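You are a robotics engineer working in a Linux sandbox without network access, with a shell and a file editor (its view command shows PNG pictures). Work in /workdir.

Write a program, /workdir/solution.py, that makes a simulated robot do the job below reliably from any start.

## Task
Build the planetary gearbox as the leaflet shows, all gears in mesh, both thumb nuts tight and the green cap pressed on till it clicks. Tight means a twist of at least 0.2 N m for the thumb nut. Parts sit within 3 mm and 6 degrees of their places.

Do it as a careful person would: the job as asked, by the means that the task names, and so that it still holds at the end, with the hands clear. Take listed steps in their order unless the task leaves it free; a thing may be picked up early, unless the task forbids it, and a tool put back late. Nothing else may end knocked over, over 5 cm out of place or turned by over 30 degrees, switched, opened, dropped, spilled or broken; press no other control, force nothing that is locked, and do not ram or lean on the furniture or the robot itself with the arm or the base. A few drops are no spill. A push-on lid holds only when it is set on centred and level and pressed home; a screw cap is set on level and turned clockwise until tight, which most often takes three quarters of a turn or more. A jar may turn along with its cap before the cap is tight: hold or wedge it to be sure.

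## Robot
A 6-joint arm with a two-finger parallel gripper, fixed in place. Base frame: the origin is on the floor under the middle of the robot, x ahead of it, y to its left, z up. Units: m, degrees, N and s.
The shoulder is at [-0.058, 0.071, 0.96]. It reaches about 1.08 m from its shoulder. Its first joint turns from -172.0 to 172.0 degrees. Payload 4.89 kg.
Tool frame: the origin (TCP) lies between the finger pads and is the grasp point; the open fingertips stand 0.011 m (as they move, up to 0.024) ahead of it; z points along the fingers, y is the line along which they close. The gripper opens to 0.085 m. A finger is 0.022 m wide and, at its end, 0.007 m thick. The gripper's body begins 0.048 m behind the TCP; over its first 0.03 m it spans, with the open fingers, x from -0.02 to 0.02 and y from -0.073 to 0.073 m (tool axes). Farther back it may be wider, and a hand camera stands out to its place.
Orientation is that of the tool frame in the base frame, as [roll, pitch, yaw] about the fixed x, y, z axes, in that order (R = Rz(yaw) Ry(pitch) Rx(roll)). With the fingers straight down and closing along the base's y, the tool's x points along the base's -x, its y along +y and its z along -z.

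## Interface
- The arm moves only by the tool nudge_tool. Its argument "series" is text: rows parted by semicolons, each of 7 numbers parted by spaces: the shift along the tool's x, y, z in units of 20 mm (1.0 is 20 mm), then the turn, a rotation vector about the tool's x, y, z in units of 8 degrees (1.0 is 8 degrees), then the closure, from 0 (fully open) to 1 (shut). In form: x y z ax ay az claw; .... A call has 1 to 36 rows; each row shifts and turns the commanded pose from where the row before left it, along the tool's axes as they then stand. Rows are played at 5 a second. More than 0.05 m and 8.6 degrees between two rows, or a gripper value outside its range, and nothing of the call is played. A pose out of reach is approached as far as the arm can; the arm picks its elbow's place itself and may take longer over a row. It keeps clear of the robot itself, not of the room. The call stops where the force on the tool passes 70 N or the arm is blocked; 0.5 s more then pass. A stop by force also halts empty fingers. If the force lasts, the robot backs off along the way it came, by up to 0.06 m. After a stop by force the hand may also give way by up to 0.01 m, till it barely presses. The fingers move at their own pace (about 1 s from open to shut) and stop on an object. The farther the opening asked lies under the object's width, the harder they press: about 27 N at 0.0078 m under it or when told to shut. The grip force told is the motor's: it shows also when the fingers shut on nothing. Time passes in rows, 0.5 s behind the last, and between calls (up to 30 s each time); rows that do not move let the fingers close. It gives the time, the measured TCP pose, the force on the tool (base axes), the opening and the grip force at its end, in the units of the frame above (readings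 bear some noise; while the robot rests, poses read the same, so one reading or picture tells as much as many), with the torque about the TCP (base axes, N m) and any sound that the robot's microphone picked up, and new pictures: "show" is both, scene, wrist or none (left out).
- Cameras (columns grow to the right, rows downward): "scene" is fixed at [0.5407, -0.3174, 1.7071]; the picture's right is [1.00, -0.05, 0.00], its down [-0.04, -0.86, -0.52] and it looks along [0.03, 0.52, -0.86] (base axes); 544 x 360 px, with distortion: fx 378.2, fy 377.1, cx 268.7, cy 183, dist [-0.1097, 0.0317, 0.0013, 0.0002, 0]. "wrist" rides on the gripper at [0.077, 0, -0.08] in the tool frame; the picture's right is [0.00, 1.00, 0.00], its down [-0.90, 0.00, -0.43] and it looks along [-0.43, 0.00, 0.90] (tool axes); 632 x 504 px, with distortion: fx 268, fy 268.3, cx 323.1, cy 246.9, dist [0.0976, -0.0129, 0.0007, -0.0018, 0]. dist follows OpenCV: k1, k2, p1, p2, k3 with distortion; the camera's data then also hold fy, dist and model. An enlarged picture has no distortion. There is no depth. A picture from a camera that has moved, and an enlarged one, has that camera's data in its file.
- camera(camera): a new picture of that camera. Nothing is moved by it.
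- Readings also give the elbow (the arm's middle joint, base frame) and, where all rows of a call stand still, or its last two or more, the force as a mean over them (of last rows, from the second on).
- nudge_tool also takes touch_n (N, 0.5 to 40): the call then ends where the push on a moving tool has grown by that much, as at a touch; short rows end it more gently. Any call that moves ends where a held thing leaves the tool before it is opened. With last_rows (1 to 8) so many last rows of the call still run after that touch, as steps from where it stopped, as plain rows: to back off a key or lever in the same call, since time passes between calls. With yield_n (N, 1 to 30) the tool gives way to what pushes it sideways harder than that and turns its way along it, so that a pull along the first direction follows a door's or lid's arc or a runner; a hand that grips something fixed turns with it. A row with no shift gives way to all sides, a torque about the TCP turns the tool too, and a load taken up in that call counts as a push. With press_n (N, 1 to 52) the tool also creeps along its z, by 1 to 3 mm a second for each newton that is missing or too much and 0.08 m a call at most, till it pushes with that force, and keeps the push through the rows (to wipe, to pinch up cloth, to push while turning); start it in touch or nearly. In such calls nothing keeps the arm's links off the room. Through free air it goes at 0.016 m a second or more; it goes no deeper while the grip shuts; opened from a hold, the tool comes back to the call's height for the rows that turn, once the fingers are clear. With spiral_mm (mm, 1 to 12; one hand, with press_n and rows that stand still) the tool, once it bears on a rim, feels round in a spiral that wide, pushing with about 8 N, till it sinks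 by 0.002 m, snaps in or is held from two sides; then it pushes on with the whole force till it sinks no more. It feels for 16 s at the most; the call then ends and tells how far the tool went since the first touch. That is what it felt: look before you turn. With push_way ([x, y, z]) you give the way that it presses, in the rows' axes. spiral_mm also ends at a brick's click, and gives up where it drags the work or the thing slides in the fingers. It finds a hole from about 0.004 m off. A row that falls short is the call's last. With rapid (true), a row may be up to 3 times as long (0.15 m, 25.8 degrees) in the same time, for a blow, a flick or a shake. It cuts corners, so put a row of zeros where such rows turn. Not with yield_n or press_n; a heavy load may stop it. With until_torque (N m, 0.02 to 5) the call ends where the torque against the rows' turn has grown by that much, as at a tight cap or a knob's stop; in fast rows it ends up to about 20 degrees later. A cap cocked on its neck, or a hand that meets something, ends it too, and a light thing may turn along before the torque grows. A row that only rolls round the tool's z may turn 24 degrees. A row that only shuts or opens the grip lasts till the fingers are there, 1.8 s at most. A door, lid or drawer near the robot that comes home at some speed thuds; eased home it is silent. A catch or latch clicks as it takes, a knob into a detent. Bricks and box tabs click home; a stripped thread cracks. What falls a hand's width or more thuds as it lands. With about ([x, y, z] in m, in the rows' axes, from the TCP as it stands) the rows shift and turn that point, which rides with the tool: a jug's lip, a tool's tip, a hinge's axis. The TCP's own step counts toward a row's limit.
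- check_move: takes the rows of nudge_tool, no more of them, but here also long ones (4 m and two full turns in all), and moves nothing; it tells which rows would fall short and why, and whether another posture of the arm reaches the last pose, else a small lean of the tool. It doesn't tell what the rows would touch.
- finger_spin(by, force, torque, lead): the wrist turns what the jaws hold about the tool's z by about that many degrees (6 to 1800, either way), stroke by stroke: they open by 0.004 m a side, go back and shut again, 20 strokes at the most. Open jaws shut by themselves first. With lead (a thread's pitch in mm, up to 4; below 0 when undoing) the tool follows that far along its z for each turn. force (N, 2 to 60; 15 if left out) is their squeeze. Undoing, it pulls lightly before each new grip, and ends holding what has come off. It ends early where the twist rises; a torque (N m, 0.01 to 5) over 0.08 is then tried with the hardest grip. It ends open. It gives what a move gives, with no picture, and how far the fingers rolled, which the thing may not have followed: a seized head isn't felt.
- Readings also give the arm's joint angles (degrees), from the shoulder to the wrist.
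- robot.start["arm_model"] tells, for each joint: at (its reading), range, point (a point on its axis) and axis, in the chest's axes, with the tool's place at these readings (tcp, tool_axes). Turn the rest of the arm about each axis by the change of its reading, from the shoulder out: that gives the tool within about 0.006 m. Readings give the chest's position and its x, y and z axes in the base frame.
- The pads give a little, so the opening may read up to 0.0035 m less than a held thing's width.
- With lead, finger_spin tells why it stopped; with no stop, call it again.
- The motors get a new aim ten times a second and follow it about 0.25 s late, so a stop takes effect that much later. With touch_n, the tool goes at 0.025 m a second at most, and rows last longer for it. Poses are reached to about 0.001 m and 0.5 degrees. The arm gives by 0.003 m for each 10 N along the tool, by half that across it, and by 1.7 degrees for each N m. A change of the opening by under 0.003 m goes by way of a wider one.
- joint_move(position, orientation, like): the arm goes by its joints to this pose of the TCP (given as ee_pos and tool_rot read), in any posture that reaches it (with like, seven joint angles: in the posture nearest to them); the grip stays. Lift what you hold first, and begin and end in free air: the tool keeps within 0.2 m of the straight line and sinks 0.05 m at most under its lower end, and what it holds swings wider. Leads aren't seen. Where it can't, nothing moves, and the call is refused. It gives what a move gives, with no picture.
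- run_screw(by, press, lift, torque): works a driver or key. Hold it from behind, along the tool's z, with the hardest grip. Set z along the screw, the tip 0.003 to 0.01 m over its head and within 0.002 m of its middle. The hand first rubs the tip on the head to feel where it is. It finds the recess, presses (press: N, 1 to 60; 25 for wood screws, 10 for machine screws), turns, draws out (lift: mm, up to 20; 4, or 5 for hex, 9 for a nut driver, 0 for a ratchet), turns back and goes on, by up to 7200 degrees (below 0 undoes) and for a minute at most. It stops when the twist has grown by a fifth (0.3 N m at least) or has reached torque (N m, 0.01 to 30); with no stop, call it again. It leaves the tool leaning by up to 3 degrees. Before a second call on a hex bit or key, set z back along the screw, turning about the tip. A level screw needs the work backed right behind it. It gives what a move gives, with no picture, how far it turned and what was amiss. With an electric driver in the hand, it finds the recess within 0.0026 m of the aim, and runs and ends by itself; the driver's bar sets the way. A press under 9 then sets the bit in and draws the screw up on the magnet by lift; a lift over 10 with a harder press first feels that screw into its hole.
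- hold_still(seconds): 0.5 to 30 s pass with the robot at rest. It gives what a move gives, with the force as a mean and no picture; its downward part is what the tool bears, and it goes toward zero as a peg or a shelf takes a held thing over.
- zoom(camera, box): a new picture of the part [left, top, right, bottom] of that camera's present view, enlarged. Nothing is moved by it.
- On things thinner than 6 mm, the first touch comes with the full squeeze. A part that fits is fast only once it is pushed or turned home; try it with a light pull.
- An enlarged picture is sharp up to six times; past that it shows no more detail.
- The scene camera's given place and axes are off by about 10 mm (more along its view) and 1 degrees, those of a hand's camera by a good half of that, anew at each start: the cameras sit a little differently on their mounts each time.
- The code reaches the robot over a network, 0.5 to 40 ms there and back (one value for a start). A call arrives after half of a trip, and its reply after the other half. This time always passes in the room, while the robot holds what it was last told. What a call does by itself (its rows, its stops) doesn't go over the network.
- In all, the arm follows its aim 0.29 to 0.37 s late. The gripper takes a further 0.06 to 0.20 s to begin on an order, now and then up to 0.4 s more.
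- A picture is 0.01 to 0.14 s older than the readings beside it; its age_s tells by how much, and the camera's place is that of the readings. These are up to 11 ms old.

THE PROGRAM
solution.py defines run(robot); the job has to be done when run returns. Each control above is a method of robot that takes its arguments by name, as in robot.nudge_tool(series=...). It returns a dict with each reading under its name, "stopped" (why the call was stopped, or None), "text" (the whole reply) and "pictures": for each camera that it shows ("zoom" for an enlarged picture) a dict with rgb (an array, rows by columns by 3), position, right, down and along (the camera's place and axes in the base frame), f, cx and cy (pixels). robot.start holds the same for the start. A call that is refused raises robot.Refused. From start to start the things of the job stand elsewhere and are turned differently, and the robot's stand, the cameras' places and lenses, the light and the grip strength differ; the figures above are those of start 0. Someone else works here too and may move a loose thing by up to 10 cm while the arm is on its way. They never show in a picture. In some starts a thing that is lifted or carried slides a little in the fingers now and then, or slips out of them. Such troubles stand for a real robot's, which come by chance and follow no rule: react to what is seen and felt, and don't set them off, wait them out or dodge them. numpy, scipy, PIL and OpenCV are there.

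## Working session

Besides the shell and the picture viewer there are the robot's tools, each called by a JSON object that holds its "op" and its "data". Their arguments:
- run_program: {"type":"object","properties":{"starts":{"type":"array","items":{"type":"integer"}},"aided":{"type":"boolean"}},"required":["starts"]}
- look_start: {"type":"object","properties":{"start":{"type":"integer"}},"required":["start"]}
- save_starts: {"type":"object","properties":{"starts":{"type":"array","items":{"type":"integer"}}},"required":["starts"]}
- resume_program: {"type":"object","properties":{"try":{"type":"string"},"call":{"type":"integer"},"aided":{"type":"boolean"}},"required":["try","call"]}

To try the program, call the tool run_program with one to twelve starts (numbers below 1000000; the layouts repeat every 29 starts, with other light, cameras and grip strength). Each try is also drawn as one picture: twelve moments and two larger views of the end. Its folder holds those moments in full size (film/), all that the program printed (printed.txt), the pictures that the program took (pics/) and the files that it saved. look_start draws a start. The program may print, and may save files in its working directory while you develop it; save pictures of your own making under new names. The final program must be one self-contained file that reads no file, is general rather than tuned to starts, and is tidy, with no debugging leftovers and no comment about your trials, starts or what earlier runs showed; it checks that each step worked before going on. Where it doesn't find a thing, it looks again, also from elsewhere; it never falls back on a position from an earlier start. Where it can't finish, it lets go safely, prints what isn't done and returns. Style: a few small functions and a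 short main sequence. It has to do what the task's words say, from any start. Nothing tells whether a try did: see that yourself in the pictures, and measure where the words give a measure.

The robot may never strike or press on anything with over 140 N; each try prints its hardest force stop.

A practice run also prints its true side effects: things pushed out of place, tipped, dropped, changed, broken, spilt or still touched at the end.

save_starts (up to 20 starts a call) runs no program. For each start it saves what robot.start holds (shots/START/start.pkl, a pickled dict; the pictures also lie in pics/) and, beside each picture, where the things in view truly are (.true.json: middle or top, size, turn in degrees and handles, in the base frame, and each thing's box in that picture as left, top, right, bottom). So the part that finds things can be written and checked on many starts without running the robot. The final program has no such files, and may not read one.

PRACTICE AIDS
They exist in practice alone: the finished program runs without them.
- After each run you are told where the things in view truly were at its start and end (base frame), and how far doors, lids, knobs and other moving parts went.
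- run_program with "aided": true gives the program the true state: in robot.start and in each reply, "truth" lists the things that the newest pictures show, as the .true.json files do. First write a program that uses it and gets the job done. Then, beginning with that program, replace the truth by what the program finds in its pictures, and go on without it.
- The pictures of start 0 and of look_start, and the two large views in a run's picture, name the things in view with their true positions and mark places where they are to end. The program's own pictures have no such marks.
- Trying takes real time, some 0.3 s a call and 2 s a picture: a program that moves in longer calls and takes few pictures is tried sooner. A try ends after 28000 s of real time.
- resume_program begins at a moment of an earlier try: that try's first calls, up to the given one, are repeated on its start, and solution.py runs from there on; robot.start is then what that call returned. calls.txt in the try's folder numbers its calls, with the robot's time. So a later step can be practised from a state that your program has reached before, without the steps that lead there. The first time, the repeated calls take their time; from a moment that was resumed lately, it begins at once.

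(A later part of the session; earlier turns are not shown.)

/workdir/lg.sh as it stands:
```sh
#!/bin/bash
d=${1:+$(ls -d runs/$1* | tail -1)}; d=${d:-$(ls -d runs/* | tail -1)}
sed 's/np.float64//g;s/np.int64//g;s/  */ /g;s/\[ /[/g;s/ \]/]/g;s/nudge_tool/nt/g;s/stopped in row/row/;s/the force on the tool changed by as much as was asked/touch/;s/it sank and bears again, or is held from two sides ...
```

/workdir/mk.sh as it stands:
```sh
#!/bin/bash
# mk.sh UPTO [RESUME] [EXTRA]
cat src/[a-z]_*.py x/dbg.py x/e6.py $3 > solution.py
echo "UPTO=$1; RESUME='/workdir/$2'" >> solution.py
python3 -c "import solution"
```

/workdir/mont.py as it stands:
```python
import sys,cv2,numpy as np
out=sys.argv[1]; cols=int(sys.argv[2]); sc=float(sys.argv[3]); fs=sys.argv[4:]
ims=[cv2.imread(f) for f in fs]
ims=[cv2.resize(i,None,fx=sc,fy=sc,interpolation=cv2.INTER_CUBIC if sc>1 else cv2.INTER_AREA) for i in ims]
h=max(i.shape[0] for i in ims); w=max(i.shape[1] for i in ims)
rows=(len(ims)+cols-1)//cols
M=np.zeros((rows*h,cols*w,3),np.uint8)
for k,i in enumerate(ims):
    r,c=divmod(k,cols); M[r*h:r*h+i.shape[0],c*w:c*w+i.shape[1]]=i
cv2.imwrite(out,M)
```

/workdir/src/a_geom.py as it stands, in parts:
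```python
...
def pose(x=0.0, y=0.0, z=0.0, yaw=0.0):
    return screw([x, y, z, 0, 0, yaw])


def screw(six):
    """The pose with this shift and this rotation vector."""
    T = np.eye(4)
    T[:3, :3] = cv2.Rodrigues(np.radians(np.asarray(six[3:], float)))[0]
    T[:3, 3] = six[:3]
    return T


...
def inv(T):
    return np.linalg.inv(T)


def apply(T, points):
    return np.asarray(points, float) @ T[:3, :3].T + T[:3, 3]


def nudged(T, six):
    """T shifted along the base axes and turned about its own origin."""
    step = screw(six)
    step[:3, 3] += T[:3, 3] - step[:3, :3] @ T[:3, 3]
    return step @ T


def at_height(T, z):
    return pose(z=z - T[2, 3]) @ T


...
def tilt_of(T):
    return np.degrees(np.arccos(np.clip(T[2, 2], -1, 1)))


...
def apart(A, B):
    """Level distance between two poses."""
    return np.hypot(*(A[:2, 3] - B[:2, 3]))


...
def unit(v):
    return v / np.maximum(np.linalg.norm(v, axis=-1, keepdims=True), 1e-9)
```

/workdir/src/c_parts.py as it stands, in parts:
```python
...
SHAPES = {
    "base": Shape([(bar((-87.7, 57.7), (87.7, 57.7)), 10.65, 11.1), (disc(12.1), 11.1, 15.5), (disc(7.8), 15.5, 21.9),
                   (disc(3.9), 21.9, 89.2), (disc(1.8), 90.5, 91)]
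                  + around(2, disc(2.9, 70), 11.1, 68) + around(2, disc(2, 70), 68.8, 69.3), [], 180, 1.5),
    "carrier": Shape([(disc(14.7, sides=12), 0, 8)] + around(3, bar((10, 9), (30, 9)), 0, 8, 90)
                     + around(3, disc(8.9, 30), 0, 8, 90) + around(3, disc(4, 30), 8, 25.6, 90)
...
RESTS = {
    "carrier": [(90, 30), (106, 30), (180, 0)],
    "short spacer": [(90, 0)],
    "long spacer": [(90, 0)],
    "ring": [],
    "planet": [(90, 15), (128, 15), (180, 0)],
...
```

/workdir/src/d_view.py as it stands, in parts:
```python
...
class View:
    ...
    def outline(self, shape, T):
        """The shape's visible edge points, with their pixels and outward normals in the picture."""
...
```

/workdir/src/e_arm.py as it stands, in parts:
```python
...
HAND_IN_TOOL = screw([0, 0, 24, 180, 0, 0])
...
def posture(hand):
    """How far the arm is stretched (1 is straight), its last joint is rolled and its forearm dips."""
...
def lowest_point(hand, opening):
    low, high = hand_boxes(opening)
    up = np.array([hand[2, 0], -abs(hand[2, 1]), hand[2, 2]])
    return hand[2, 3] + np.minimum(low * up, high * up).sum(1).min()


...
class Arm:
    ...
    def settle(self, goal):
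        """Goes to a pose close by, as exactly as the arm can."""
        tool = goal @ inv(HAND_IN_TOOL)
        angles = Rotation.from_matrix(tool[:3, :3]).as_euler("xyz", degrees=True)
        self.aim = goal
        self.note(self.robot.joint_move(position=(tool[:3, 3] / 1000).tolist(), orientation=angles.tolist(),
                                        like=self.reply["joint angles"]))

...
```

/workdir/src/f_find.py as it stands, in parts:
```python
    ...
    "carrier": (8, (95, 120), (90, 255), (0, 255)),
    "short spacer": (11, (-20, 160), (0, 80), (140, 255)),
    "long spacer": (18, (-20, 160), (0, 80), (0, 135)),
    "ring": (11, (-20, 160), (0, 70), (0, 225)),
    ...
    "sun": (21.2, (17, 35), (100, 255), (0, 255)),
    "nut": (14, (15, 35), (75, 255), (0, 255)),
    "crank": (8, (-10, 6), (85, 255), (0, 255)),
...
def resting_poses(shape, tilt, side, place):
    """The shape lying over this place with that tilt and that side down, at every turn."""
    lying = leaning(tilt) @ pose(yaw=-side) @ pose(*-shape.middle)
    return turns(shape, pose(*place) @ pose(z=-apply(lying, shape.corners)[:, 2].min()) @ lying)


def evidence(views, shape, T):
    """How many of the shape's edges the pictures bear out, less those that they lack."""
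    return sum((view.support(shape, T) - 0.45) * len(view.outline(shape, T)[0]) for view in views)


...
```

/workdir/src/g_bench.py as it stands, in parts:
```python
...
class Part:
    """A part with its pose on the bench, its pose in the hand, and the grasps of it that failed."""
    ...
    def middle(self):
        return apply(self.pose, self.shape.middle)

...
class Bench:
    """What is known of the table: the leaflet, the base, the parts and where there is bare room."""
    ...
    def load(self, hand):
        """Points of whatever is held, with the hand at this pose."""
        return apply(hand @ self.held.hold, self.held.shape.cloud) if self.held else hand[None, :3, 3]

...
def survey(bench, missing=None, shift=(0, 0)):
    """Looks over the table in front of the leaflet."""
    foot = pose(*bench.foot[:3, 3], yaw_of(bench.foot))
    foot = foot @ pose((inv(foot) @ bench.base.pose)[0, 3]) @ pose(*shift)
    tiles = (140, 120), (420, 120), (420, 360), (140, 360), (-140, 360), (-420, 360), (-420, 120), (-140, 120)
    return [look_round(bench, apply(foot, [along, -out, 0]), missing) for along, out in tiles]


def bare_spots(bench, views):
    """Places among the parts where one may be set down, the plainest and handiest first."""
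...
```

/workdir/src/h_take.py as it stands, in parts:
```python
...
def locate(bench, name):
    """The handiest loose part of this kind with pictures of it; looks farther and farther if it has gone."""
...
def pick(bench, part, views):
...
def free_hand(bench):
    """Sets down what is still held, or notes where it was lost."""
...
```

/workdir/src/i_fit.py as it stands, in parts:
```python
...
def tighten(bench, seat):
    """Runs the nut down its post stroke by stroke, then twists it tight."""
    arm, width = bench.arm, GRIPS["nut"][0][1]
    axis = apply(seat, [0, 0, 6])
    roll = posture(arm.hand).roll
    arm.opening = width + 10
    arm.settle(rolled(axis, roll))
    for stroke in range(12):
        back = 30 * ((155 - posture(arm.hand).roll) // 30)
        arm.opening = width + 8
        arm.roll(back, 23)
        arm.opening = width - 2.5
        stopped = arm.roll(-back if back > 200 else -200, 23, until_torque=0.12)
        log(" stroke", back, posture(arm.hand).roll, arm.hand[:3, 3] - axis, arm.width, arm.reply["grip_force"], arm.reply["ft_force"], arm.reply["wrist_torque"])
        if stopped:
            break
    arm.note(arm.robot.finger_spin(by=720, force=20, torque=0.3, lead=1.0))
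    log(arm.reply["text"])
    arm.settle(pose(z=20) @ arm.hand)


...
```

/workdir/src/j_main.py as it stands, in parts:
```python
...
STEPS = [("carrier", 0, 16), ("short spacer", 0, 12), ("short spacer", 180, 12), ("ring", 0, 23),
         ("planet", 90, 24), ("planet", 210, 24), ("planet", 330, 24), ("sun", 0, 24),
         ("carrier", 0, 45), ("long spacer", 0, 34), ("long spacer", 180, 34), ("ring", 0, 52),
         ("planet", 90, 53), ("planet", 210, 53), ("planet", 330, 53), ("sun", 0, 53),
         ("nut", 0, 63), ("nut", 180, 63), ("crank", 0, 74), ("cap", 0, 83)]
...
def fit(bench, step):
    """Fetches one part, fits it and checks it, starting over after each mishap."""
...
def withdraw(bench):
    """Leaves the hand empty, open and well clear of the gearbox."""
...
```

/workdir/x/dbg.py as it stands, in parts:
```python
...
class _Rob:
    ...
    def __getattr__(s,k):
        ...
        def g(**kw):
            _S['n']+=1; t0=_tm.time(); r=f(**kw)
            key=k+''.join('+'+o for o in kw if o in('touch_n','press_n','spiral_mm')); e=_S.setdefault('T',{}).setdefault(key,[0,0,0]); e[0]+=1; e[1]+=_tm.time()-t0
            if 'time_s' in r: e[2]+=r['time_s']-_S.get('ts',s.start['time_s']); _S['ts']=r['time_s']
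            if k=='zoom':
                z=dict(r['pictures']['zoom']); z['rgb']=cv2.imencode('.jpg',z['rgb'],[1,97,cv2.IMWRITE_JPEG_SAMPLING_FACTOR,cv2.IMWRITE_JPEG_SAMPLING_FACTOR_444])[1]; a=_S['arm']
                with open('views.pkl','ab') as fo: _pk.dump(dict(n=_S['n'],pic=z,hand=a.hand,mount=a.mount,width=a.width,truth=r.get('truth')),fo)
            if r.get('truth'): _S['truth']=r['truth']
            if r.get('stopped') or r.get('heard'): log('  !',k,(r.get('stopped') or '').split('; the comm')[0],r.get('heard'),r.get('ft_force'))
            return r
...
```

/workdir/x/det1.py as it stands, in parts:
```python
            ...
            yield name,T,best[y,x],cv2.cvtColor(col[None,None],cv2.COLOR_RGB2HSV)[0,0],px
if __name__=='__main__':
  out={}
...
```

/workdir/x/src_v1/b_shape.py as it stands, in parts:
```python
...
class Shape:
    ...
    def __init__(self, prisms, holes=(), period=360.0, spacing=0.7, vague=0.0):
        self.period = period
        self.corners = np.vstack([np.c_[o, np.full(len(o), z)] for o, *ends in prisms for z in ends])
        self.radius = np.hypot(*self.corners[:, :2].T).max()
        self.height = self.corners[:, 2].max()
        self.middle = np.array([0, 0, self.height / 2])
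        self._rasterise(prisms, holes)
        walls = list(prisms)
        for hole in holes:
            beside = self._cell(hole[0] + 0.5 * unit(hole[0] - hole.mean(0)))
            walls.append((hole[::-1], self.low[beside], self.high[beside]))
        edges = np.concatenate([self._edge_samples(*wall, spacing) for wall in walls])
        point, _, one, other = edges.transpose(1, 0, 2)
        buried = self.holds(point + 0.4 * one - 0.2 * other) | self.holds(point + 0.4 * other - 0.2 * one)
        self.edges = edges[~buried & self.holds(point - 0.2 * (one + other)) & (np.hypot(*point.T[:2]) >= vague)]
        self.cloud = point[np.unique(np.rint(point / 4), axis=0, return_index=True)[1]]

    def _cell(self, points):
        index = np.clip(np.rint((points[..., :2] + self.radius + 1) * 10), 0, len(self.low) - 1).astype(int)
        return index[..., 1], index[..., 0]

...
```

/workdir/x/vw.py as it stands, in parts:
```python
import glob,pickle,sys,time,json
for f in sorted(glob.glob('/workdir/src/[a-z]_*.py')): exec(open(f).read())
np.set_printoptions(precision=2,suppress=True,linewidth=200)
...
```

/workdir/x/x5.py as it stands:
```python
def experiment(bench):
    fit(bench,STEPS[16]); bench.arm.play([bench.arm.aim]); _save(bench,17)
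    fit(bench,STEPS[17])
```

```bash
cd /workdir && sed -i 's/"nut": (14, (15, 35)/"nut": (14.2, (15, 35)/' src/f_find.py && cat > x/mock.py <<'E'
import glob,pickle,sys,time,os
for f in sorted(glob.glob('/workdir/src/[a-z]_*.py')):
    exec(compile(open(f).read().replace("self.period = period\n","self.period = period; self.prisms=prisms; self.holes=holes\n"),f,'exec'))
np.set_printoptions(precision=2,suppress=True,linewidth=200); cv2.setNumThreads(1)
def log(*a): print(*[round(float(x),2) if isinstance(x,(float,np.floating)) else x for x in a],flush=True)
def overlay(view,items,tag):
    im=view.rgb[:,:,::-1].copy()
    for shape,T in items:
        for p in view.outline(shape,T)[1]: cv2.circle(im,tuple(int(round(v*4)) for v in p),3,(255,0,255),-1,cv2.LINE_AA,2)
    cv2.imwrite('/workdir/v/mock_'+tag.replace(' ','_')+'.png',im)
COL={'base':(150,148,140),'carrier':(40,100,180),'short spacer':(225,222,215),'long spacer':(60,60,62),'ring':(125,125,125),'planet':(220,110,30),'sun':(210,175,30),'nut':(190,145,45),'crank':(200,45,35),'cap':(40,150,70)}
st=pickle.load(open('/workdir/runs/010_start5/state1.pkl','rb'))
class Mock:
    class Refused(Exception): pass
    def __init__(s,things):
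        s.things=things; s.hand=st['aim'].copy(); s.w=85.; s.held=None; s.t=0; s.mount=st['mount']; s.turn=0; s.hook=lambda s:None; s.n=0
        s.start=s.reply(); s.start['pictures']={'wrist':st['lens']}
    def reply(s,stopped=None,**k):
        tool=s.hand@inv(HAND_IN_TOOL); s.n+=1
        return dict(ee_pos=list(tool[:3,3]/1000),tool_rot=list(Rotation.from_matrix(tool[:3,:3]).as_euler('xyz',degrees=True)),width=s.w/1000,stopped=stopped,time_s=s.t,ft_force=[0,0,0],wrist_torque=[0,0,0.35 if s.turn>2000 else 0],grip_force=0,text='',**{'joint angles':[0]*7,'mean force':[0,0,0],'fingers rolled':100},**k)
    def rest(s,p):
        if apart(p.pose,s.things[0].pose)<75 and p.pose[2,3]>750: return
        t=tilt_of(p.pose); tilt,side=min([(0,0)]+RESTS[p.name],key=lambda r:abs(r[0]-t)-(20 if r[0]==0 else 0))
        ax=unit(np.cross([0,0,1],p.pose[:3,2])); T=nudged(p.pose,[0,0,0,*ax*(tilt-t)]); p.pose=pose(z=740-apply(T,p.shape.corners)[:,2].min())@T
        print('   mock: rest',p.name,round(t),'->',tilt)
    def nudge_tool(s,series,**k):
        rows=np.array([[float(v) for v in r.split()] for r in series.split(';')]); assert len(rows)<=36
        for r in rows:
            roll=not r[:5].any()
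            assert np.linalg.norm(r[:3])*20<=50 and np.linalg.norm(r[3:6])*8<=(24 if roll else 8.6) and 0<=r[6]<=1,r
        for r in rows:
            s.hand=s.hand@inv(HAND_IN_TOOL)@screw(np.r_[r[:3]*20,r[3:6]*8])@HAND_IN_TOOL; s.t+=0.2; o=85*(1-r[6])
            if posture(s.hand).stretch>1 or abs(posture(s.hand).roll)>175: print('   mock: OUT OF REACH',posture(s.hand))
            if lowest_point(s.hand,s.w)<738.5: print('   mock: TABLE',lowest_point(s.hand,s.w))
            if s.held and o>s.w: p=s.held; s.held=None; s.rest(p)
            if not s.held:
                w0=s.w; s.w=o
                for p in s.things[1:] if o<w0 else []:
                    q=apply(inv(s.hand)@p.pose,np.vstack([p.shape.edges[:,0],p.shape.cloud])); q=q[(abs(q[:,0])<11)&(abs(q[:,1])<w0/2)&(q[:,2]>0)&(q[:,2]<35)]
                    if len(q) and np.ptp(q[:,1])>o: s.held=p; s.w=np.ptp(q[:,1]); p.hold=inv(s.hand)@p.pose
            if s.held:
                s.held.pose=s.hand@s.held.hold
                if s.held.name=='nut' and 'until_torque' in k:
                    s.turn+=r[5]*8
                    if s.turn>2000: return s.reply('the torque grew')
                elif s.held.pose[2,3]<760: s.turn=0
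            why=s.hook(s)
            if why: return s.reply(why)
        if 'spiral_mm' in k and s.held:
            n=s.held.name; z={'short spacer':12,'long spacer':34}.get(n,52 if sum(p.name=='ring' and p.pose[2,3]>755 for p in s.things)>1 else 23)
            s.hand=pose(z=740+z-s.held.pose[2,3])@s.hand; s.held.pose=s.hand@s.held.hold; return s.reply('sank')
        return s.reply(**({'heard':'snap'} if k.get('press_n',0)>10 else {}))
    def joint_move(s,position,orientation,like):
        T=pose(*1000*np.array(position)); T[:3,:3]=Rotation.from_euler('xyz',orientation,degrees=True).as_matrix(); s.hand=T@HAND_IN_TOOL
        if s.held: s.held.pose=s.hand@s.held.hold
        return s.reply()
    def finger_spin(s,**k): s.held=None; s.w=38; s.turn=0; return s.reply('the twist at the wrist rose to the torque asked for')
    def zoom(s,camera,box):
        L=st['lens']; k=632/(box[2]-box[0]); c=(np.array([box[0]+box[2],box[1]+box[3]])/2-[L['cx'],L['cy']])/L['f']; d=1+L['dist'][0]*(c**2).sum()*0.9; c=c/d
        pic=dict(f=L['f']*k*d,rgb=np.zeros((504,632,3),np.uint8)); pic['cx'],pic['cy']=np.array([316,252])-c*pic['f']
        cam=s.hand@s.mount; im=np.full((504,632,3),(105,135,150),np.uint8); polys=[]
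        for p in s.things:
            M=inv(cam)@p.pose; eye=inv(M)[:3,3]; mine=[]
            if M[2,3]<20: continue
            for o,lo,hi in sorted(p.shape.prisms,key=lambda q:-abs(eye[2]-(q[2] if eye[2]>q[1] else q[1]))-1e-3*np.linalg.norm(eye[:2]-q[0].mean(0))):
                for a,b in zip(o,np.roll(o,-1,0)):
                    n=unit(np.array([b[1]-a[1],a[0]-b[0],0]))
                    if n[:2]@(eye[:2]-a)>0: mine.append(([[*a,lo],[*b,lo],[*b,hi],[*a,hi]],0.62+0.15*(p.pose[:3,:3]@n)@[0.7,0.3,1]))
                if eye[2]>hi: mine.append((np.c_[o,np.full(len(o),hi)],0.85+0.15*hi/p.shape.height))
                if eye[2]<lo: mine.append((np.c_[o,np.full(len(o),lo)],0.3 if lo<0 else 1-0.3*lo/p.shape.height))
            for h in p.shape.holes:
                cell=p.shape._cell(h[0]+0.5*unit(h[0]-h.mean(0)))
                if eye[2]>p.shape.high[cell] or eye[2]<0: mine.append((np.c_[h,np.full(len(h),p.shape.high[cell] if eye[2]>0 else 0)],-1 if np.ptp(h)>60 else 0.3))
            polys.append((p.middle()[2]-(100 if p.name=='base' else 0)-(10 if p.name=='carrier' else 0),p,M,mine))
        for _,p,M,mine in sorted(polys,key=lambda q:q[0]):
            old=im.copy()
            for pts,sh in mine:
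                q=apply(M,pts); px=np.rint((q[:,:2]/np.maximum(q[:,2:],5)*pic['f']+[pic['cx'],pic['cy']])*16).clip(-1e6,1e6).astype(np.int32)
                if sh<0: m=cv2.fillPoly(np.zeros((504,632),np.uint8),[px],1,shift=4)>0; im[m]=old[m]
                else: cv2.fillPoly(im,[px],[float(v*sh) for v in COL[p.name]],cv2.LINE_8,4)
        pic['rgb']=np.clip(cv2.GaussianBlur(im,(0,0),0.8)+np.random.normal(0,2,im.shape),0,255).astype(np.uint8)
        return dict(s.reply(),pictures={'zoom':pic})
def setup():
    things=[Part('base',st['base'])]+[Part(n,T) for n,T in st['loose']]+[Part('carrier',pose(560,170,740,20))]
    K=[]
    for p in things:
        if all(apart(p.pose,k.pose)>20 for k in K): K.append(p)
    for p in K: p.pose=at_height(p.pose,740)
    rob=Mock(K); b=Bench(rob); b.arm.mount=st['mount']; b.table,b.leaflet,b.foot=740.,st['leaflet'],st['foot']; b.base=Part('base',K[0].pose.copy())
    return rob,b
if __name__=='__main__':
    rob,b=setup(); print([p.name for p in rob.things]); t=time.time()
    b.spots=bare_spots(b,survey(b)); print(len(b.loose),len(b.spots),time.time()-t)
    pickle.dump(b.spots,open('/workdir/x/spots.pkl','wb'))
    for step in STEPS: fit(b,step); print('===',step,round(rob.t),round(time.time()-t))
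    withdraw(b)
E
timeout 550 python3 x/mock.py > v/mock.txt 2>&1; grep -c . v/mock.txt; head -30 v/mock.txt | cut -c1-200; grep -E "===|TROUBLE|mock:" v/mock.txt | cut -c1-150 | head -50; tail -12 v/mock.txt | cut -c1-200
```

```text
258
['base', 'ring', 'planet', 'planet', 'planet', 'sun', 'long spacer', 'planet', 'nut', 'nut', 'short spacer', 'short spacer', 'long spacer', 'planet', 'sun', 'carrier', 'ring', 'planet', 'crank', 'cap'
21 429 29.846387147903442
examine carrier [559.87 169.4  742.  ] 0:0.63/109 91:0.15/-161 106:0.12/-218 178:0.54/40
 twice 0:0.63/248 92:0.10/-423 106:0.09/-458 180:0.68/217 [559.96 169.93 740.27]
 grips 1 [3.]
 second look [ 0.01  0.05 -0.08  0.04 -0.02 -0.  ] 0.65 grip [ 24.25 -14.     1.5    0.     0.   150.  ] tilt 0.07 z 0.18
 gripped 18.02 0 [0, 0, 0] err [-0.  0.  0. -0.  0.  0.]
  hold [ 0.03 -0.03 -0.09] [-0.05  0.01 -0.05] 0.8 18.02
  base there 0.73
 entry err [ 0.  0.  0. -0.  0.  0.] [0, 0, 0] roll 23.36
 lowered [ 0.  0. -0. -0.  0.  0.] [0, 0, 0] 18.02
  base [0.01 0.02 0.   0.   0.   0.03] 0.64
  seen carrier [-0.02 -0.04  0.27 -0.05  0.06 -0.05] 0.82
=== ('carrier', 0, 16) 38 33
examine short spacer [532.36 254.6  742.  ] 0:0.86/65 93:0.35/-15
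 grips 7 [3. 3. 3. 4. 4. 4. 5.]
 second look [ 0.14  0.01 -1.46  0.    0.    0.  ] 0.96 grip [   0.    0.    2.   -0.   -0. -165.] tilt 0.0 z 0.13
 gripped 18.0 0 [0, 0, 0] err [ 0. -0. -0.  0.  0. -0.]
  hold [ 0.17 -0.01  0.18] [-0.01 -0.13 -0.  ] 0.97 18.0
  base there 0.68
 entry err [ 0.  0.  0.  0. -0.  0.] [0, 0, 0] roll -71.41
 pressed [ 0.    0.    0.32  0.   -0.    0.  ] [0, 0, 0] [0, 0, 0] 18.0
  base [ 0.2  -0.05  0.    0.    0.   -0.07] 0.6
  seen short spacer [ 0.05 -0.12  1.38 -0.01 -0.26 -0.  ] 0.89
=== ('short spacer', 0, 12) 50 34
examine short spacer [417.88 294.14 742.  ] 0:0.86/64 92:0.33/-19
 grips 8 [3. 3. 3. 3. 4. 4. 5. 5.]
 second look [ 0.14  0.03 -1.41  0.    0.   -0.  ] 0.97 grip [   0.    0.    2.   -0.   -0. -150.] tilt 0.0 z 0.1
 gripped 18.0 0 [0, 0, 0] err [-0. -0. -0.  0. -0.  0.]
  hold [ 0.16 -0.01  0.21] [ 0.06 -0.11 -0.  ] 0.99 18.0
=== ('carrier', 0, 16) 38 33
=== ('short spacer', 0, 12) 50 34
=== ('short spacer', 180, 12) 64 35
=== ('ring', 0, 23) 77 37
=== ('planet', 90, 24) 93 40
=== ('planet', 210, 24) 110 44
=== ('planet', 330, 24) 126 48
=== ('sun', 0, 24) 145 50
=== ('carrier', 0, 45) 163 53
=== ('long spacer', 0, 34) 175 54
=== ('long spacer', 180, 34) 197 60
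=== ('ring', 0, 52) 218 63
=== ('planet', 90, 53) 233 66
=== ('planet', 210, 53) 248 69
=== ('planet', 330, 53) 266 73
=== ('sun', 0, 53) 284 75
=== ('nut', 0, 63) 347 77
=== ('nut', 180, 63) 413 79
=== ('crank', 0, 74) 430 82
=== ('cap', 0, 83) 446 84
examine cap [463.05 335.58 742.  ] 0:0.95/50 87:0.28/-18 177:0.58/16
 grips 7 [3. 3. 3. 4. 4. 4. 5.]
 second look [ 0.08  0.02 -1.08  0.    0.    0.  ] 0.99 grip [   0.     0.     2.5   -0.    -0.  -150. ] tilt 0.0 z 0.14
 gripped 22.0 0 [0, 0, 0] err [ 0. -0. -0. -0.  0. -0.]
  hold [0.02 0.   0.  ] [ 0.06 -0.1  -0.  ] 0.99 22.0
  base there 0.57
 entry err [ 0.  0.  0. -0. -0. -0.] [0, 0, 0] roll -5.74
 lowered [ 0.  0. -0. -0. -0. -0.] [0, 0, 0] 22.0
 cap 15 snap [-0. -0. -1.  0. -0. -0.] [0, 0, 0]
  base [-0.08  0.43  0.    0.    0.   -0.13] 0.82
  seen cap [ 0.06  0.36  0.3   0.07 -0.09 -5.  ] 0.99
=== ('cap', 0, 83) 446 84
```

```bash
cd /workdir && cat > x/mock2.py <<'E'
__name__='m'; exec(open('/workdir/x/mock.py').read())
import traceback
rng=np.random.default_rng(1)
for name in sys.argv[1:] or RESTS:
  for tilt,side in RESTS[name]:
    rob,b=setup(); b.spots=pickle.load(open('/workdir/x/spots.pkl','rb'))
    P=resting_poses(SHAPES[name],tilt,side,[500,200,740]); p=Part(name,nudged(P[0],[0,0,0,0,0,rng.uniform(0,360)]))
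    rob.things=[rob.things[0],p]; b.loose=[Part(name,pose(520,250,742))]
    print('=====',name,tilt,side); t=time.time()
    try:
        for k in range(5):
            part,views=locate(b,name)
            if tilt_of(part.pose)<5: print('== RESULT',name,tilt,'regrasps',k,'true tilt',round(tilt_of(p.pose)),round(time.time()-t)); break
            pick(b,part,views); free_hand(b)
        else: print('== RESULT never')
    except Exception as e: print('== RESULT',name,tilt,repr(e)); traceback.print_exc()
E
(timeout 1500 python3 x/mock2.py > v/mock2.txt 2>&1 &) ; ./mk.sh 0 none x/x5.py
```

```text
(no output)
```

{"op": "run_program", "data": {"starts": [0]}}

```text
start 0: the program ran to its end; ended at 419 s after 150 calls; force stops 0; side effects: none; picture: runs/017_start0/film.png
truly, at the start (base frame, m): gearbox base middle [0.613, 0.273, 0.785], turned -39.0 degrees; planet carrier middle [0.398, 0.587, 0.758], turned -120.0 degrees; short spacer middle [0.742, 0.35, 0.745], turned 7.0 degrees; short spacer middle [0.426, 0.229, 0.745], turned -129.0 degrees; ring gear middle [0.503, 0.477, 0.749], turned -45.0 degrees; planet gear middle [0.545, 0.631, 0.75], turned 22.0 degrees; planet gear middle [0.42, 0.359, 0.754], turned 158.0 degrees; planet gear middle [0.238, 0.366, 0.75], turned -2.0 degrees; sun gear middle [0.243, 0.522, 0.754], turned -86.0 degrees; planet carrier middle [0.793, -0.082, 0.758], turned -49.0 degrees; long spacer middle [0.723, -0.064, 0.753], turned 163.0 degrees; long spacer middle [0.823, 0.291, 0.749], turned 109.0 degrees; ring gear middle [0.817, 0.163, 0.749], turned -45.0 degrees; planet gear middle [0.904, -0.05, 0.75], turned 167.0 degrees; planet gear middle [0.667, 0.019, 0.754], turned -48.0 degrees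; planet gear middle [1.031, 0.135, 0.75], turned -63.0 degrees
truly, at the end (base frame, m): gearbox base middle [0.613, 0.272, 0.785], turned -39.0 degrees; short spacer middle [0.742, 0.35, 0.745], turned 7.0 degrees; short spacer middle [0.426, 0.229, 0.745], turned -129.0 degrees; ring gear middle [0.503, 0.477, 0.749], turned -45.0 degrees; planet gear middle [0.42, 0.359, 0.754], turned 158.0 degrees; planet gear middle [0.238, 0.366, 0.75], turned -2.0 degrees; planet carrier middle [0.793, -0.082, 0.758], turned -49.0 degrees; long spacer middle [0.723, -0.064, 0.753], turned 163.0 degrees; long spacer middle [0.823, 0.291, 0.749], turned 109.0 degrees; ring gear middle [0.817, 0.163, 0.749], turned -45.0 degrees; planet gear middle [0.904, -0.05, 0.75], turned 167.0 degrees; planet gear middle [0.667, 0.019, 0.754], turned -48.0 degrees; planet gear middle [1.031, 0.135, 0.75], turned -63.0 degrees; sun gear middle [0.75, -0.013, 0.758], turned 31.0 degrees; hand crank middle [0.473, 0.197, 0.755], turned 67.0 degrees; thumb nut middle [0.559, 0.316, 0.811], turned 19.0 degrees
Trying again: the nut is no longer where it was
Trying again: the nut is no longer where it was
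done
```

```bash
cd /workdir && ./lg.sh | cut -c1-260; grep -E "RESULT|mock: [TO]" v/mock2.txt | uniq | cut -c1-150
```

```text
[44.8 c30] calibration [2.89 0.01 -9.1 -0.24 -0.38 0.09] [613.24 273. 740.1 0. 0. 141.22] [0.74 0.68 0.64 0.59 0.71 0.73 0.65 0.72 0.62 0.71 0.69 0.73]
[98.7 c46] carrier 0.76[392 591 742] 0.71[787 -87 744]
[98.7 c46] short spacer 0.79[425 228 742] 0.77[742 349 742]
[98.7 c46] long spacer 0.82[822 291 741] 0.80[725 -65 741]
[98.7 c46] ring 0.81[816 163 743] 0.78[503 477 743]
[98.7 c46] planet 0.64[239 365 741] 0.62[666 20 740] 0.56[904 -50 742] 0.54[544 630 741] 0.53[422 358 741] 0.50[1030 135 741]
[98.7 c46] sun 0.58[243 521 742] 0.53[750 -14 741]
[98.7 c46] nut 0.79[328 545 741]
[98.7 c46] crank 0.81[472 194 742]
[98.7 c46] cap 0.85[544 139 742]
[98.7 c46] spots 484 [[346.0, 393.0], [379.0, 430.0], [843.0, 36.0], [734.0, 74.0]]
[103.0 c47] === step 0 ('carrier', 0, 16) real 221.6 cpu 33.89
[106.7 c49] examine nut [327.79 544.97 742.1] 0:0.69/50 33:0.55/22 87:0.42/-7 175:0.53/21
[106.7 c49] grips 216 [152. 152. 112. 111. 36. 36. 37. 38. 114. 117. 159. 159. 159. 122.]
[112.4 c51] second look [-0.3 -0.24 2.13 0. 0. -0.04] 0.31 grip [1.04 -3.86 4.5 0. 0. -75.] tilt 0.0 z 2.31
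[112.4 c51] TROUBLE the nut is no longer where it was
[116.2 c53] examine nut [327.28 545.37 742.1] 0:0.70/52 34:0.56/24 86:0.37/-20 178:0.53/22
[116.2 c53] grips 218 [152. 153. 113. 112. 36. 37. 37. 39. 116. 118. 160. 159. 161. 123.]
[121.2 c55] second look [-0.24 -0.24 1.82 0. 0. 0.41] 0.29 grip [1.04 -3.86 4.5 0. 0. -75.] tilt 0.0 z 1.79
[121.2 c55] TROUBLE the nut is no longer where it was
[124.9 c57] examine nut [327.19 545.7 742.1] 0:0.69/49 35:0.57/27 87:0.39/-13 178:0.53/20
[124.9 c57] grips 223 [156. 158. 116. 115. 37. 38. 39. 39. 119. 121. 164. 164. 165. 126.]
[129.9 c59] second look [-0.43 -0.4 2.81 0. 0. 0.92] 0.45 grip [1.04 -3.86 4.5 0. 0. -75.] tilt 0.0 z 2.9
[134.7 c62] gripped 25.9 26.5 [-0.5, -0.3, -0.1] err [0.52 0.71 -1. -0.1 -0.2 0.01]
[138.7 c64] hold [-0.24 -0.3 0.91] [-0.45 1.25 -0.86] 0.76 25.9
[138.7 c65] base there 0.69
[142.2 c67] entry err [-0.04 0.02 0.5 0. -0.21 0.01] [0.5, 1.0, -1.1] roll 123.06
[142.2 c68] ! nt row 6: touch None [0.2, 1.0, 0.3]
[143.8 c68] lowered [-0.1 -0.23 4.4 0.1 -0.11 0.11] [0.2, 1.0, 0.3] 25.9
[149.5 c69] started [0.06 -0.65 -0.97 -0.02 0.3 167.8] [3.5, 1.1, 2.6] [-0.04, -0.01, 0.07]
[160.1 c74] stroke 210.0 -69.59 [0.2 -0.91 -0.] 24.2 3.1 [-2.6, -1.3, -0.3] [0.01, 0.03, 0.01]
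[166.6 c76] stroke 210.0 -69.62 [-0.58 -0.07 -1.] 25.8 6.1 [-3.4, 0.6, 1.1] [-0.02, 0.01, 0.03]
[169.7 c78] ! nt row 5: the held thing left the tool None [-1.4, 0.9, -0.1]
[171.5 c78] stroke 210.0 110.25 [-0.09 -0.23 0.2] 24.0 1.7 [-1.4, 0.9, -0.1] [-0.01, -0.01, 0.02]
[214.7 c79] time_s: 214.7
ee_pos: [0.5587, 0.3161, 0.8319]
tool_rot: [179.6, -0.7, 131.6]
ft_force: [0.5, 0.3, -0.1]
mean force: [-0.18, -0.01, -0.04]
wrist_torque: [0.02, 0.03, 0.01]
width: 0.0371
grip_force: 0.1
joint angles: [18.9, 26.2, 0.0, 106.9, 133.1, 89.2, 67.3]
elbow: [0.2357, 0.0664, 1.3406]
chest position: [0.0, -0.0001, 0.9599]
chest axes: [[1.0, 0.0, 0.0], [0.0, 1.0, 0.0], [0.0, 0.0, 1.0]]
fingers rolled: 720.0
strokes: 5
[217.3 c82] base [-0.81 0.13 0. 0. 0. 0.06] 0.69
[217.3 c83] seen nut [0.4 -0.54 2.33 2.13 -0.06 -3.54] 0.78
[218.5 c84] === step 17 ('nut', 180, 63) real 457.97 cpu 38.68
[275.8 c100] known nut 0.00[749 -13 742] 0.00[579 32 742] 0.00[244 520 742]
[283.8 c102] examine nut [578.96 32.11 742.1] 0:0.44/-2 41:0.71/59 90:0.29/-39 178:0.36/-24
[286.2 c104] twice 10:0.48/14 42:0.73/128 87:0.20/-133 177:0.39/-33 [581. 37.6 745.]
[286.2 c104] grips 85 [87. 88. 89. 89. 90. 89. 92. 86. 91. 87. 94. 88. 92. 182.]
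[291.1 c106] second look [0.25 0.49 -0.41 1.52 -0.49 0.35] 0.71 grip [0.15 0.04 6.51 0.79 -5.97 14.99] tilt 35.46 z 4.38
[295.7 c109] gripped 23.8 26.7 [0.6, -0.2, 0.3] err [-0.18 -0.1 -0.14 0.19 -0.09 0.14]
[300.4 c111] hold [-0.38 -0.51 0.08] [-1.97 -1.65 7.59] 0.77 23.8
[300.4 c112] base there 0.31
[303.9 c114] entry err [0.35 0.18 0.48 -0.04 0.04 0.16] [-0.2, -0.3, 0.2] roll 123.23
[303.9 c115] ! nt row 5: touch None [-0.4, -0.9, 0.7]
[305.4 c115] lowered [-0.41 -0.25 5.19 -0.04 0.04 0.16] [-0.4, -0.9, 0.7] 23.8
[311.1 c116] started [0.61 0.45 -0.39 0.22 -0.17 168.1] [-2.3, -0.4, 2.6] [-0.01, 0.04, 0.05]
[320.6 c121] stroke 210.0 -64.09 [-0.24 0.29 -0.8] 25.2 3.7 [-3.0, -0.2, -0.2] [0.03, 0.05, 0.03]
[327.0 c123] stroke 210.0 -64.11 [-0.79 0.72 -0.8] 26.0 6.7 [-2.5, 0.3, -0.3] [0.05, 0.07, 0.0]
[333.2 c125] stroke 210.0 -64.04 [-0.61 0.38 -1.1] 24.5 2.4 [0.6, 0.7, -0.2] [0.01, 0.01, 0.04]
[339.6 c127] stroke 210.0 -64.35 [0.2 -0.43 -0.4] 26.0 6.9 [-1.1, -3.1, 0.0] [-0.06, 0.02, 0.02]
[346.4 c129] stroke 210.0 -63.82 [-0.45 -0.03 -0.3] 23.9 3.2 [-0.4, 0.2, 0.2] [0.04, -0.01, 0.03]
[352.6 c131] stroke 210.0 -64.03 [-0.42 0.29 -1.2] 25.1 6.2 [-0.9, 0.0, -0.3] [0.01, 0.01, 0.02]
[358.8 c133] stroke 210.0 -64.07 [0.05 -0.53 -0.1] 24.0 3.0 [-0.2, 1.6, 0.7] [0.03, -0.01, 0.05]
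[365.1 c135] stroke 210.0 -64.35 [-0.78 0.7 0.2] 25.4 6.6 [0.6, -0.5, 0.2] [0.04, 0.0, 0.03]
[372.2 c137] stroke 210.0 -63.98 [-0.26 0.01 -0.4] 25.4 6.7 [-0.8, 0.0, 0.1] [-0.01, -0.01, 0.07]
[379.6 c139] stroke 210.0 -64.07 [-1.05 0.46 0.2] 25.6 7.4 [0.0, 1.4, 0.0] [0.0, 0.01, 0.1]
[387.9 c141] stroke 210.0 -64.01 [-0.86 0.3 0.2] 25.3 5.3 [-1.3, -1.5, 0.3] [-0.02, 0.01, 0.09]
[395.3 c143] stroke 210.0 -64.02 [-0.49 -0.83 -0.2] 25.2 4.7 [-1.5, -2.7, 0.3] [-0.03, 0.01, 0.04]
[395.3 c144] ! finger_spin the twist at the wrist rose to the torque asked for None [0.2, 0.8, -0.6]
[411.8 c144] time_s: 411.8
ee_pos: [0.6677, 0.2279, 0.8329]
tool_rot: [-180.0, -0.1, 122.4]
ft_force: [0.2, 0.8, -0.6]
mean force: [0.0, 0.0, 0.14]
wrist_torque: [0.0, 0.03, -0.01]
width: 0.0385
grip_force: 0.0
joint angles: [8.6, 32.4, 0.0, 96.0, 128.4, 89.9, 66.2]
elbow: [0.2851, 0.0442, 1.3191]
chest position: [0.0, -0.0001, 0.9599]
chest axes: [[1.0, 0.0, 0.0], [0.0, 1.0, 0.0], [0.0, 0.0, 1.0]]
fingers rolled: 50.0
strokes: 2
stopped: the twist at the wrist rose to the torque asked for
[414.4 c147] base [0.53 0.43 0. 0. 0. -0.11] 0.75
[414.4 c148] seen nut [-0.94 0.03 -2.15 -1.34 -1.59 17.71] 0.78
[418.8 c150] times {'nt': [84, 533, 328], 'zoom': [48, 94, 0], 'joint_move': [8, 16, 8], 'nt+touch_n': [6, 25, 13], 'nt+press_n': [2, 40, 11], 'finger_spin': [2, 117, 60]} cpu 76.47
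== RESULT carrier 90 Hopeless('no carrier is to be found')
== RESULT carrier 106 regrasps 1 true tilt 0 8
== RESULT carrier 180 Hopeless('no carrier is to be found')
== RESULT short spacer 90 regrasps 1 true tilt 0 4
== RESULT long spacer 90 regrasps 3 true tilt 0 6
== RESULT planet 90 regrasps 1 true tilt 0 9
== RESULT planet 128 regrasps 1 true tilt 0 8
== RESULT planet 180 regrasps 2 true tilt 0 9
== RESULT sun 113 Hopeless('no sun is to be found')
== RESULT sun 113 regrasps 1 true tilt 0 7
== RESULT sun 180 regrasps 2 true tilt 0 9
== RESULT nut 42 regrasps 1 true tilt 0 5
== RESULT nut 90 regrasps 1 true tilt 0 5
== RESULT nut 180 regrasps 2 true tilt 0 6
== RESULT crank 90 regrasps 1 true tilt 0 8
== RESULT crank 90 Trouble('the fingers did not get hold of the crank')
== RESULT crank 122 regrasps 1 true tilt 0 9
== RESULT crank 122 Hopeless('no crank is to be found')
== RESULT crank 163 Hopeless('no crank is to be found')
== RESULT cap 90 regrasps 1 true tilt 0 5
== RESULT cap 180 regrasps 2 true tilt 0 5
```

```bash
cd /workdir && ls runs/017_start0/*.jpg && python3 mont.py v/m.png 4 0.62 runs/017_start0/o*.jpg
```

```text
runs/017_start0/o0049_loc_nut.jpg
runs/017_start0/o0051_gone_nut.jpg
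runs/017_start0/o0053_loc_nut.jpg
runs/017_start0/o0055_gone_nut.jpg
runs/017_start0/o0057_loc_nut.jpg
runs/017_start0/o0064_hold_nut.jpg
runs/017_start0/o0083_seen_nut.jpg
runs/017_start0/o0104_loc_nut.jpg
runs/017_start0/o0111_hold_nut.jpg
runs/017_start0/o0148_seen_nut.jpg
```

View /workdir/v/m.png

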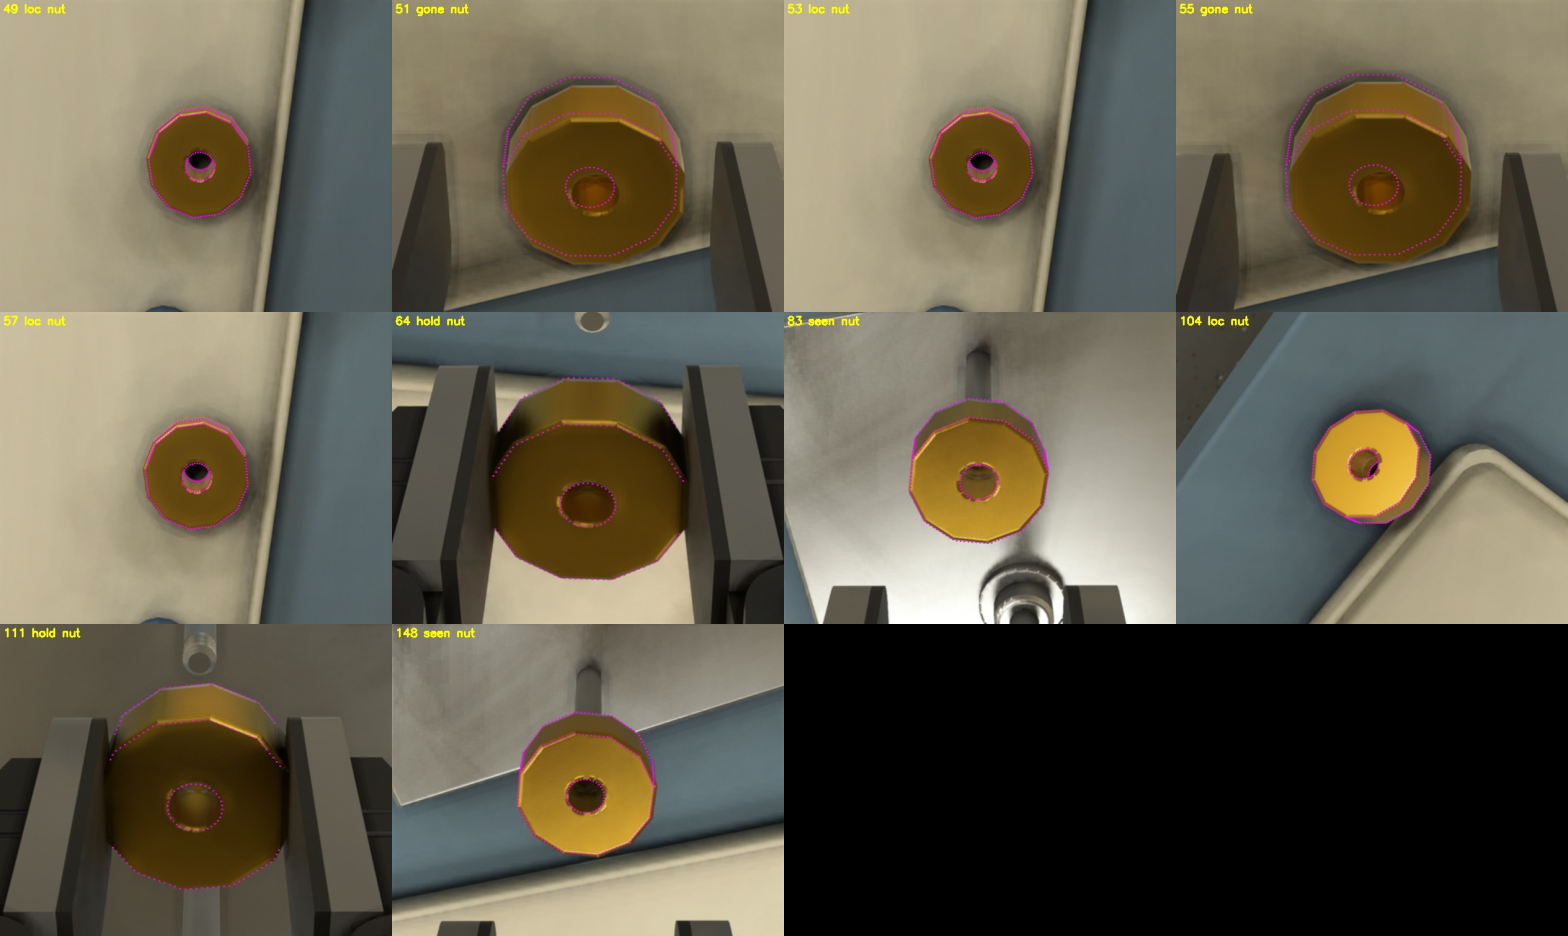

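```bash
cd /workdir && ls src && grep -E -A9 "===== (carrier 90|carrier 180|sun 113 15|crank 90 -79|crank 122 -97|crank 163|long)" v/mock2.txt | cut -c1-190
```

```text
a_geom.py
b_shape.py
c_parts.py
d_view.py
e_arm.py
f_find.py
g_bench.py
h_take.py
i_fit.py
j_main.py
===== carrier 90 30
examine carrier [520. 250. 742.] 0:0.02/-236 86:0.14/-130 107:0.05/-251 171:0.04/-191
 known carrier 0.00[475 200 742]
examine carrier [475.47 200.15 742.  ] 0:0.07/-231 91:0.20/-138 107:0.18/-147 172:0.09/-149
 known carrier
 known carrier 0.00[474 197 742]
examine carrier [474.47 196.73 742.  ] 0:0.09/-221 91:0.21/-134 106:0.16/-159 171:0.11/-148
 known carrier
 known carrier 0.00[473 202 742]
examine carrier [472.55 202.38 742.  ] 0:0.08/-229 90:0.20/-142 104:0.17/-148 175:0.09/-161
--
===== carrier 180 0
examine carrier [520. 250. 742.] 0:0.06/-243 89:0.08/-159 105:0.05/-256 179:0.05/-181
 known carrier 0.00[501 199 742]
examine carrier [501.02 198.67 742.  ] 0:0.57/74 86:0.18/-146 106:0.11/-220 180:0.83/168
 twice 0:0.54/116 86:0.10/-408 106:0.08/-464 180:0.80/334 [499.95 199.91 768.57]
 grips 1 [464.]
 second look [-0.09  0.02  0.26  0.17  0.09  0.01] 0.92 grip [  0.    25.4    7.34 -98.86 -98.86 -44.01] tilt 48.07 z 28.3
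 gripped 18.01 0 [0, 0, 0] err [ 0.  0. -0.  0. -0.  0.]
 set down [ 475.73  413.62  789.76  -61.07  -17.31 -137.17] short -1.0 tilt 84.0
   mock: rest carrier 84 -> 90
--
===== long spacer 90 0
examine long spacer [520. 250. 742.] 0:0.02/-64 86:0.10/-29
 known long spacer 0.00[688 317 742] 0.00[582 421 742] 0.00[487 208 742]
examine long spacer [581.86 421.39 742.  ] 0:0.13/-37 91:0.62/22
 twice 3:0.12/-87 91:0.33/-27 [568.4  429.98 742.79]
 known long spacer 0.00[688 317 742] 0.00[487 208 742]
examine long spacer [688.46 317.46 742.  ] 0:0.17/-34 82:0.41/-4
 twice 0:0.13/-88 96:0.39/-8 [674.2  313.75 744.37]
 known long spacer 0.00[487 208 742]
examine long spacer [487.39 208.15 742.  ] 0:0.16/-44 90:0.99/67
--
===== sun 113 15
examine sun [520. 250. 742.] 0:0.01/-246 113:0.04/-217 113:0.04/-219 179:0.01/-201
 known sun 0.00[475 197 742]
examine sun [475.43 196.88 742.  ] 0:0.07/-214 113:0.11/-202 113:0.12/-201 178:0.07/-175
 known sun
 known sun 0.00[476 194 742]
examine sun [475.83 193.54 742.  ] 0:0.08/-212 115:0.10/-207 112:0.10/-207 178:0.07/-166
 known sun
 known sun 0.00[475 198 742]
examine sun [474.84 198.21 742.  ] 0:0.07/-220 114:0.12/-199 112:0.11/-202 178:0.07/-167
--
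===== crank 90 -79
examine crank [520. 250. 742.] 0:0.12/-122 90:0.39/-16 90:0.43/-6 125:0.16/-127 117:0.15/-129 160:0.15/-115
 twice 4:0.08/-275 90:0.40/-38 91:0.36/-59 129:0.09/-311 120:0.08/-319 165:0.09/-291 [494.05 228.74 756.42]
 known crank 0.00[470 201 742]
examine crank [470.19 200.67 742.  ] 0:0.16/-111 90:0.39/-23 86:0.24/-82 117:0.15/-131 129:0.15/-128 161:0.22/-84
 twice 10:0.18/-214 91:0.70/195 88:0.27/-140 97:0.18/-215 129:0.15/-255 166:0.16/-188 [477.81 202.28 754.34]
 grips 3 [431. 311. 447.]
 second look [-0.03  0.12  0.04  0.22  0.03 -0.24] 0.57 grip [ 38.1    2.25  23.3   54.34 -70.81  60.35] tilt 7.73 z 14.23
 gripped 0.0 0 [0, 0, 0] err [ 0. -0.  0.  0.  0.  0.]
Traceback (most recent call last):
--
===== crank 122 -97
examine crank [520. 250. 742.] 0:0.13/-122 94:0.15/-111 86:0.19/-101 123:0.18/-113 123:0.12/-142 176:0.15/-102
 known crank 0.00[474 204 742]
examine crank [474.42 204.29 742.  ] 0:0.21/-91 83:0.23/-84 81:0.30/-40 119:0.30/-61 116:0.21/-102 159:0.23/-74
 known crank
 known crank 0.00[476 202 742]
examine crank [475.7  202.46 742.  ] 0:0.22/-86 84:0.24/-55 84:0.21/-66 119:0.31/-58 121:0.29/-66 160:0.26/-62
 known crank
 known crank 0.00[476 203 742]
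examine crank [476.46 202.52 742.  ] 0:0.23/-82 84:0.22/-87 84:0.18/-71 119:0.33/-48 122:0.30/-64 171:0.27/-68
--
===== crank 163 180
examine crank [520. 250. 742.] 0:0.12/-130 93:0.27/-67 93:0.29/-59 123:0.09/-156 128:0.12/-143 170:0.13/-113
 known crank 0.64[496 200 742]
examine crank [496.44 199.68 742.  ] 0:0.36/-35 95:0.21/-88 95:0.15/-81 130:0.19/-111 130:0.31/-62 163:0.83/145
 twice 17:0.67/179 95:0.16/-223 95:0.12/-222 139:0.25/-175 131:0.27/-158 163:0.77/238 [495.69 199.93 758.84]
 grips 2 [481. 595.]
 second look [ 0.    0.03  0.36 -0.17 -0.11  0.01] 0.87 grip [-30.53   0.     0.59 160.38  -0.    81.72] tilt 37.09 z 18.49
 gripped 18.02 0 [0, 0, 0] err [-0.  0. -0.  0.  0. -0.]
 set down [475.01 410.18 748.17 -24.39 -43.68 -54.78] short -1.0 tilt 78.0
   mock: rest crank 78 -> 90
```

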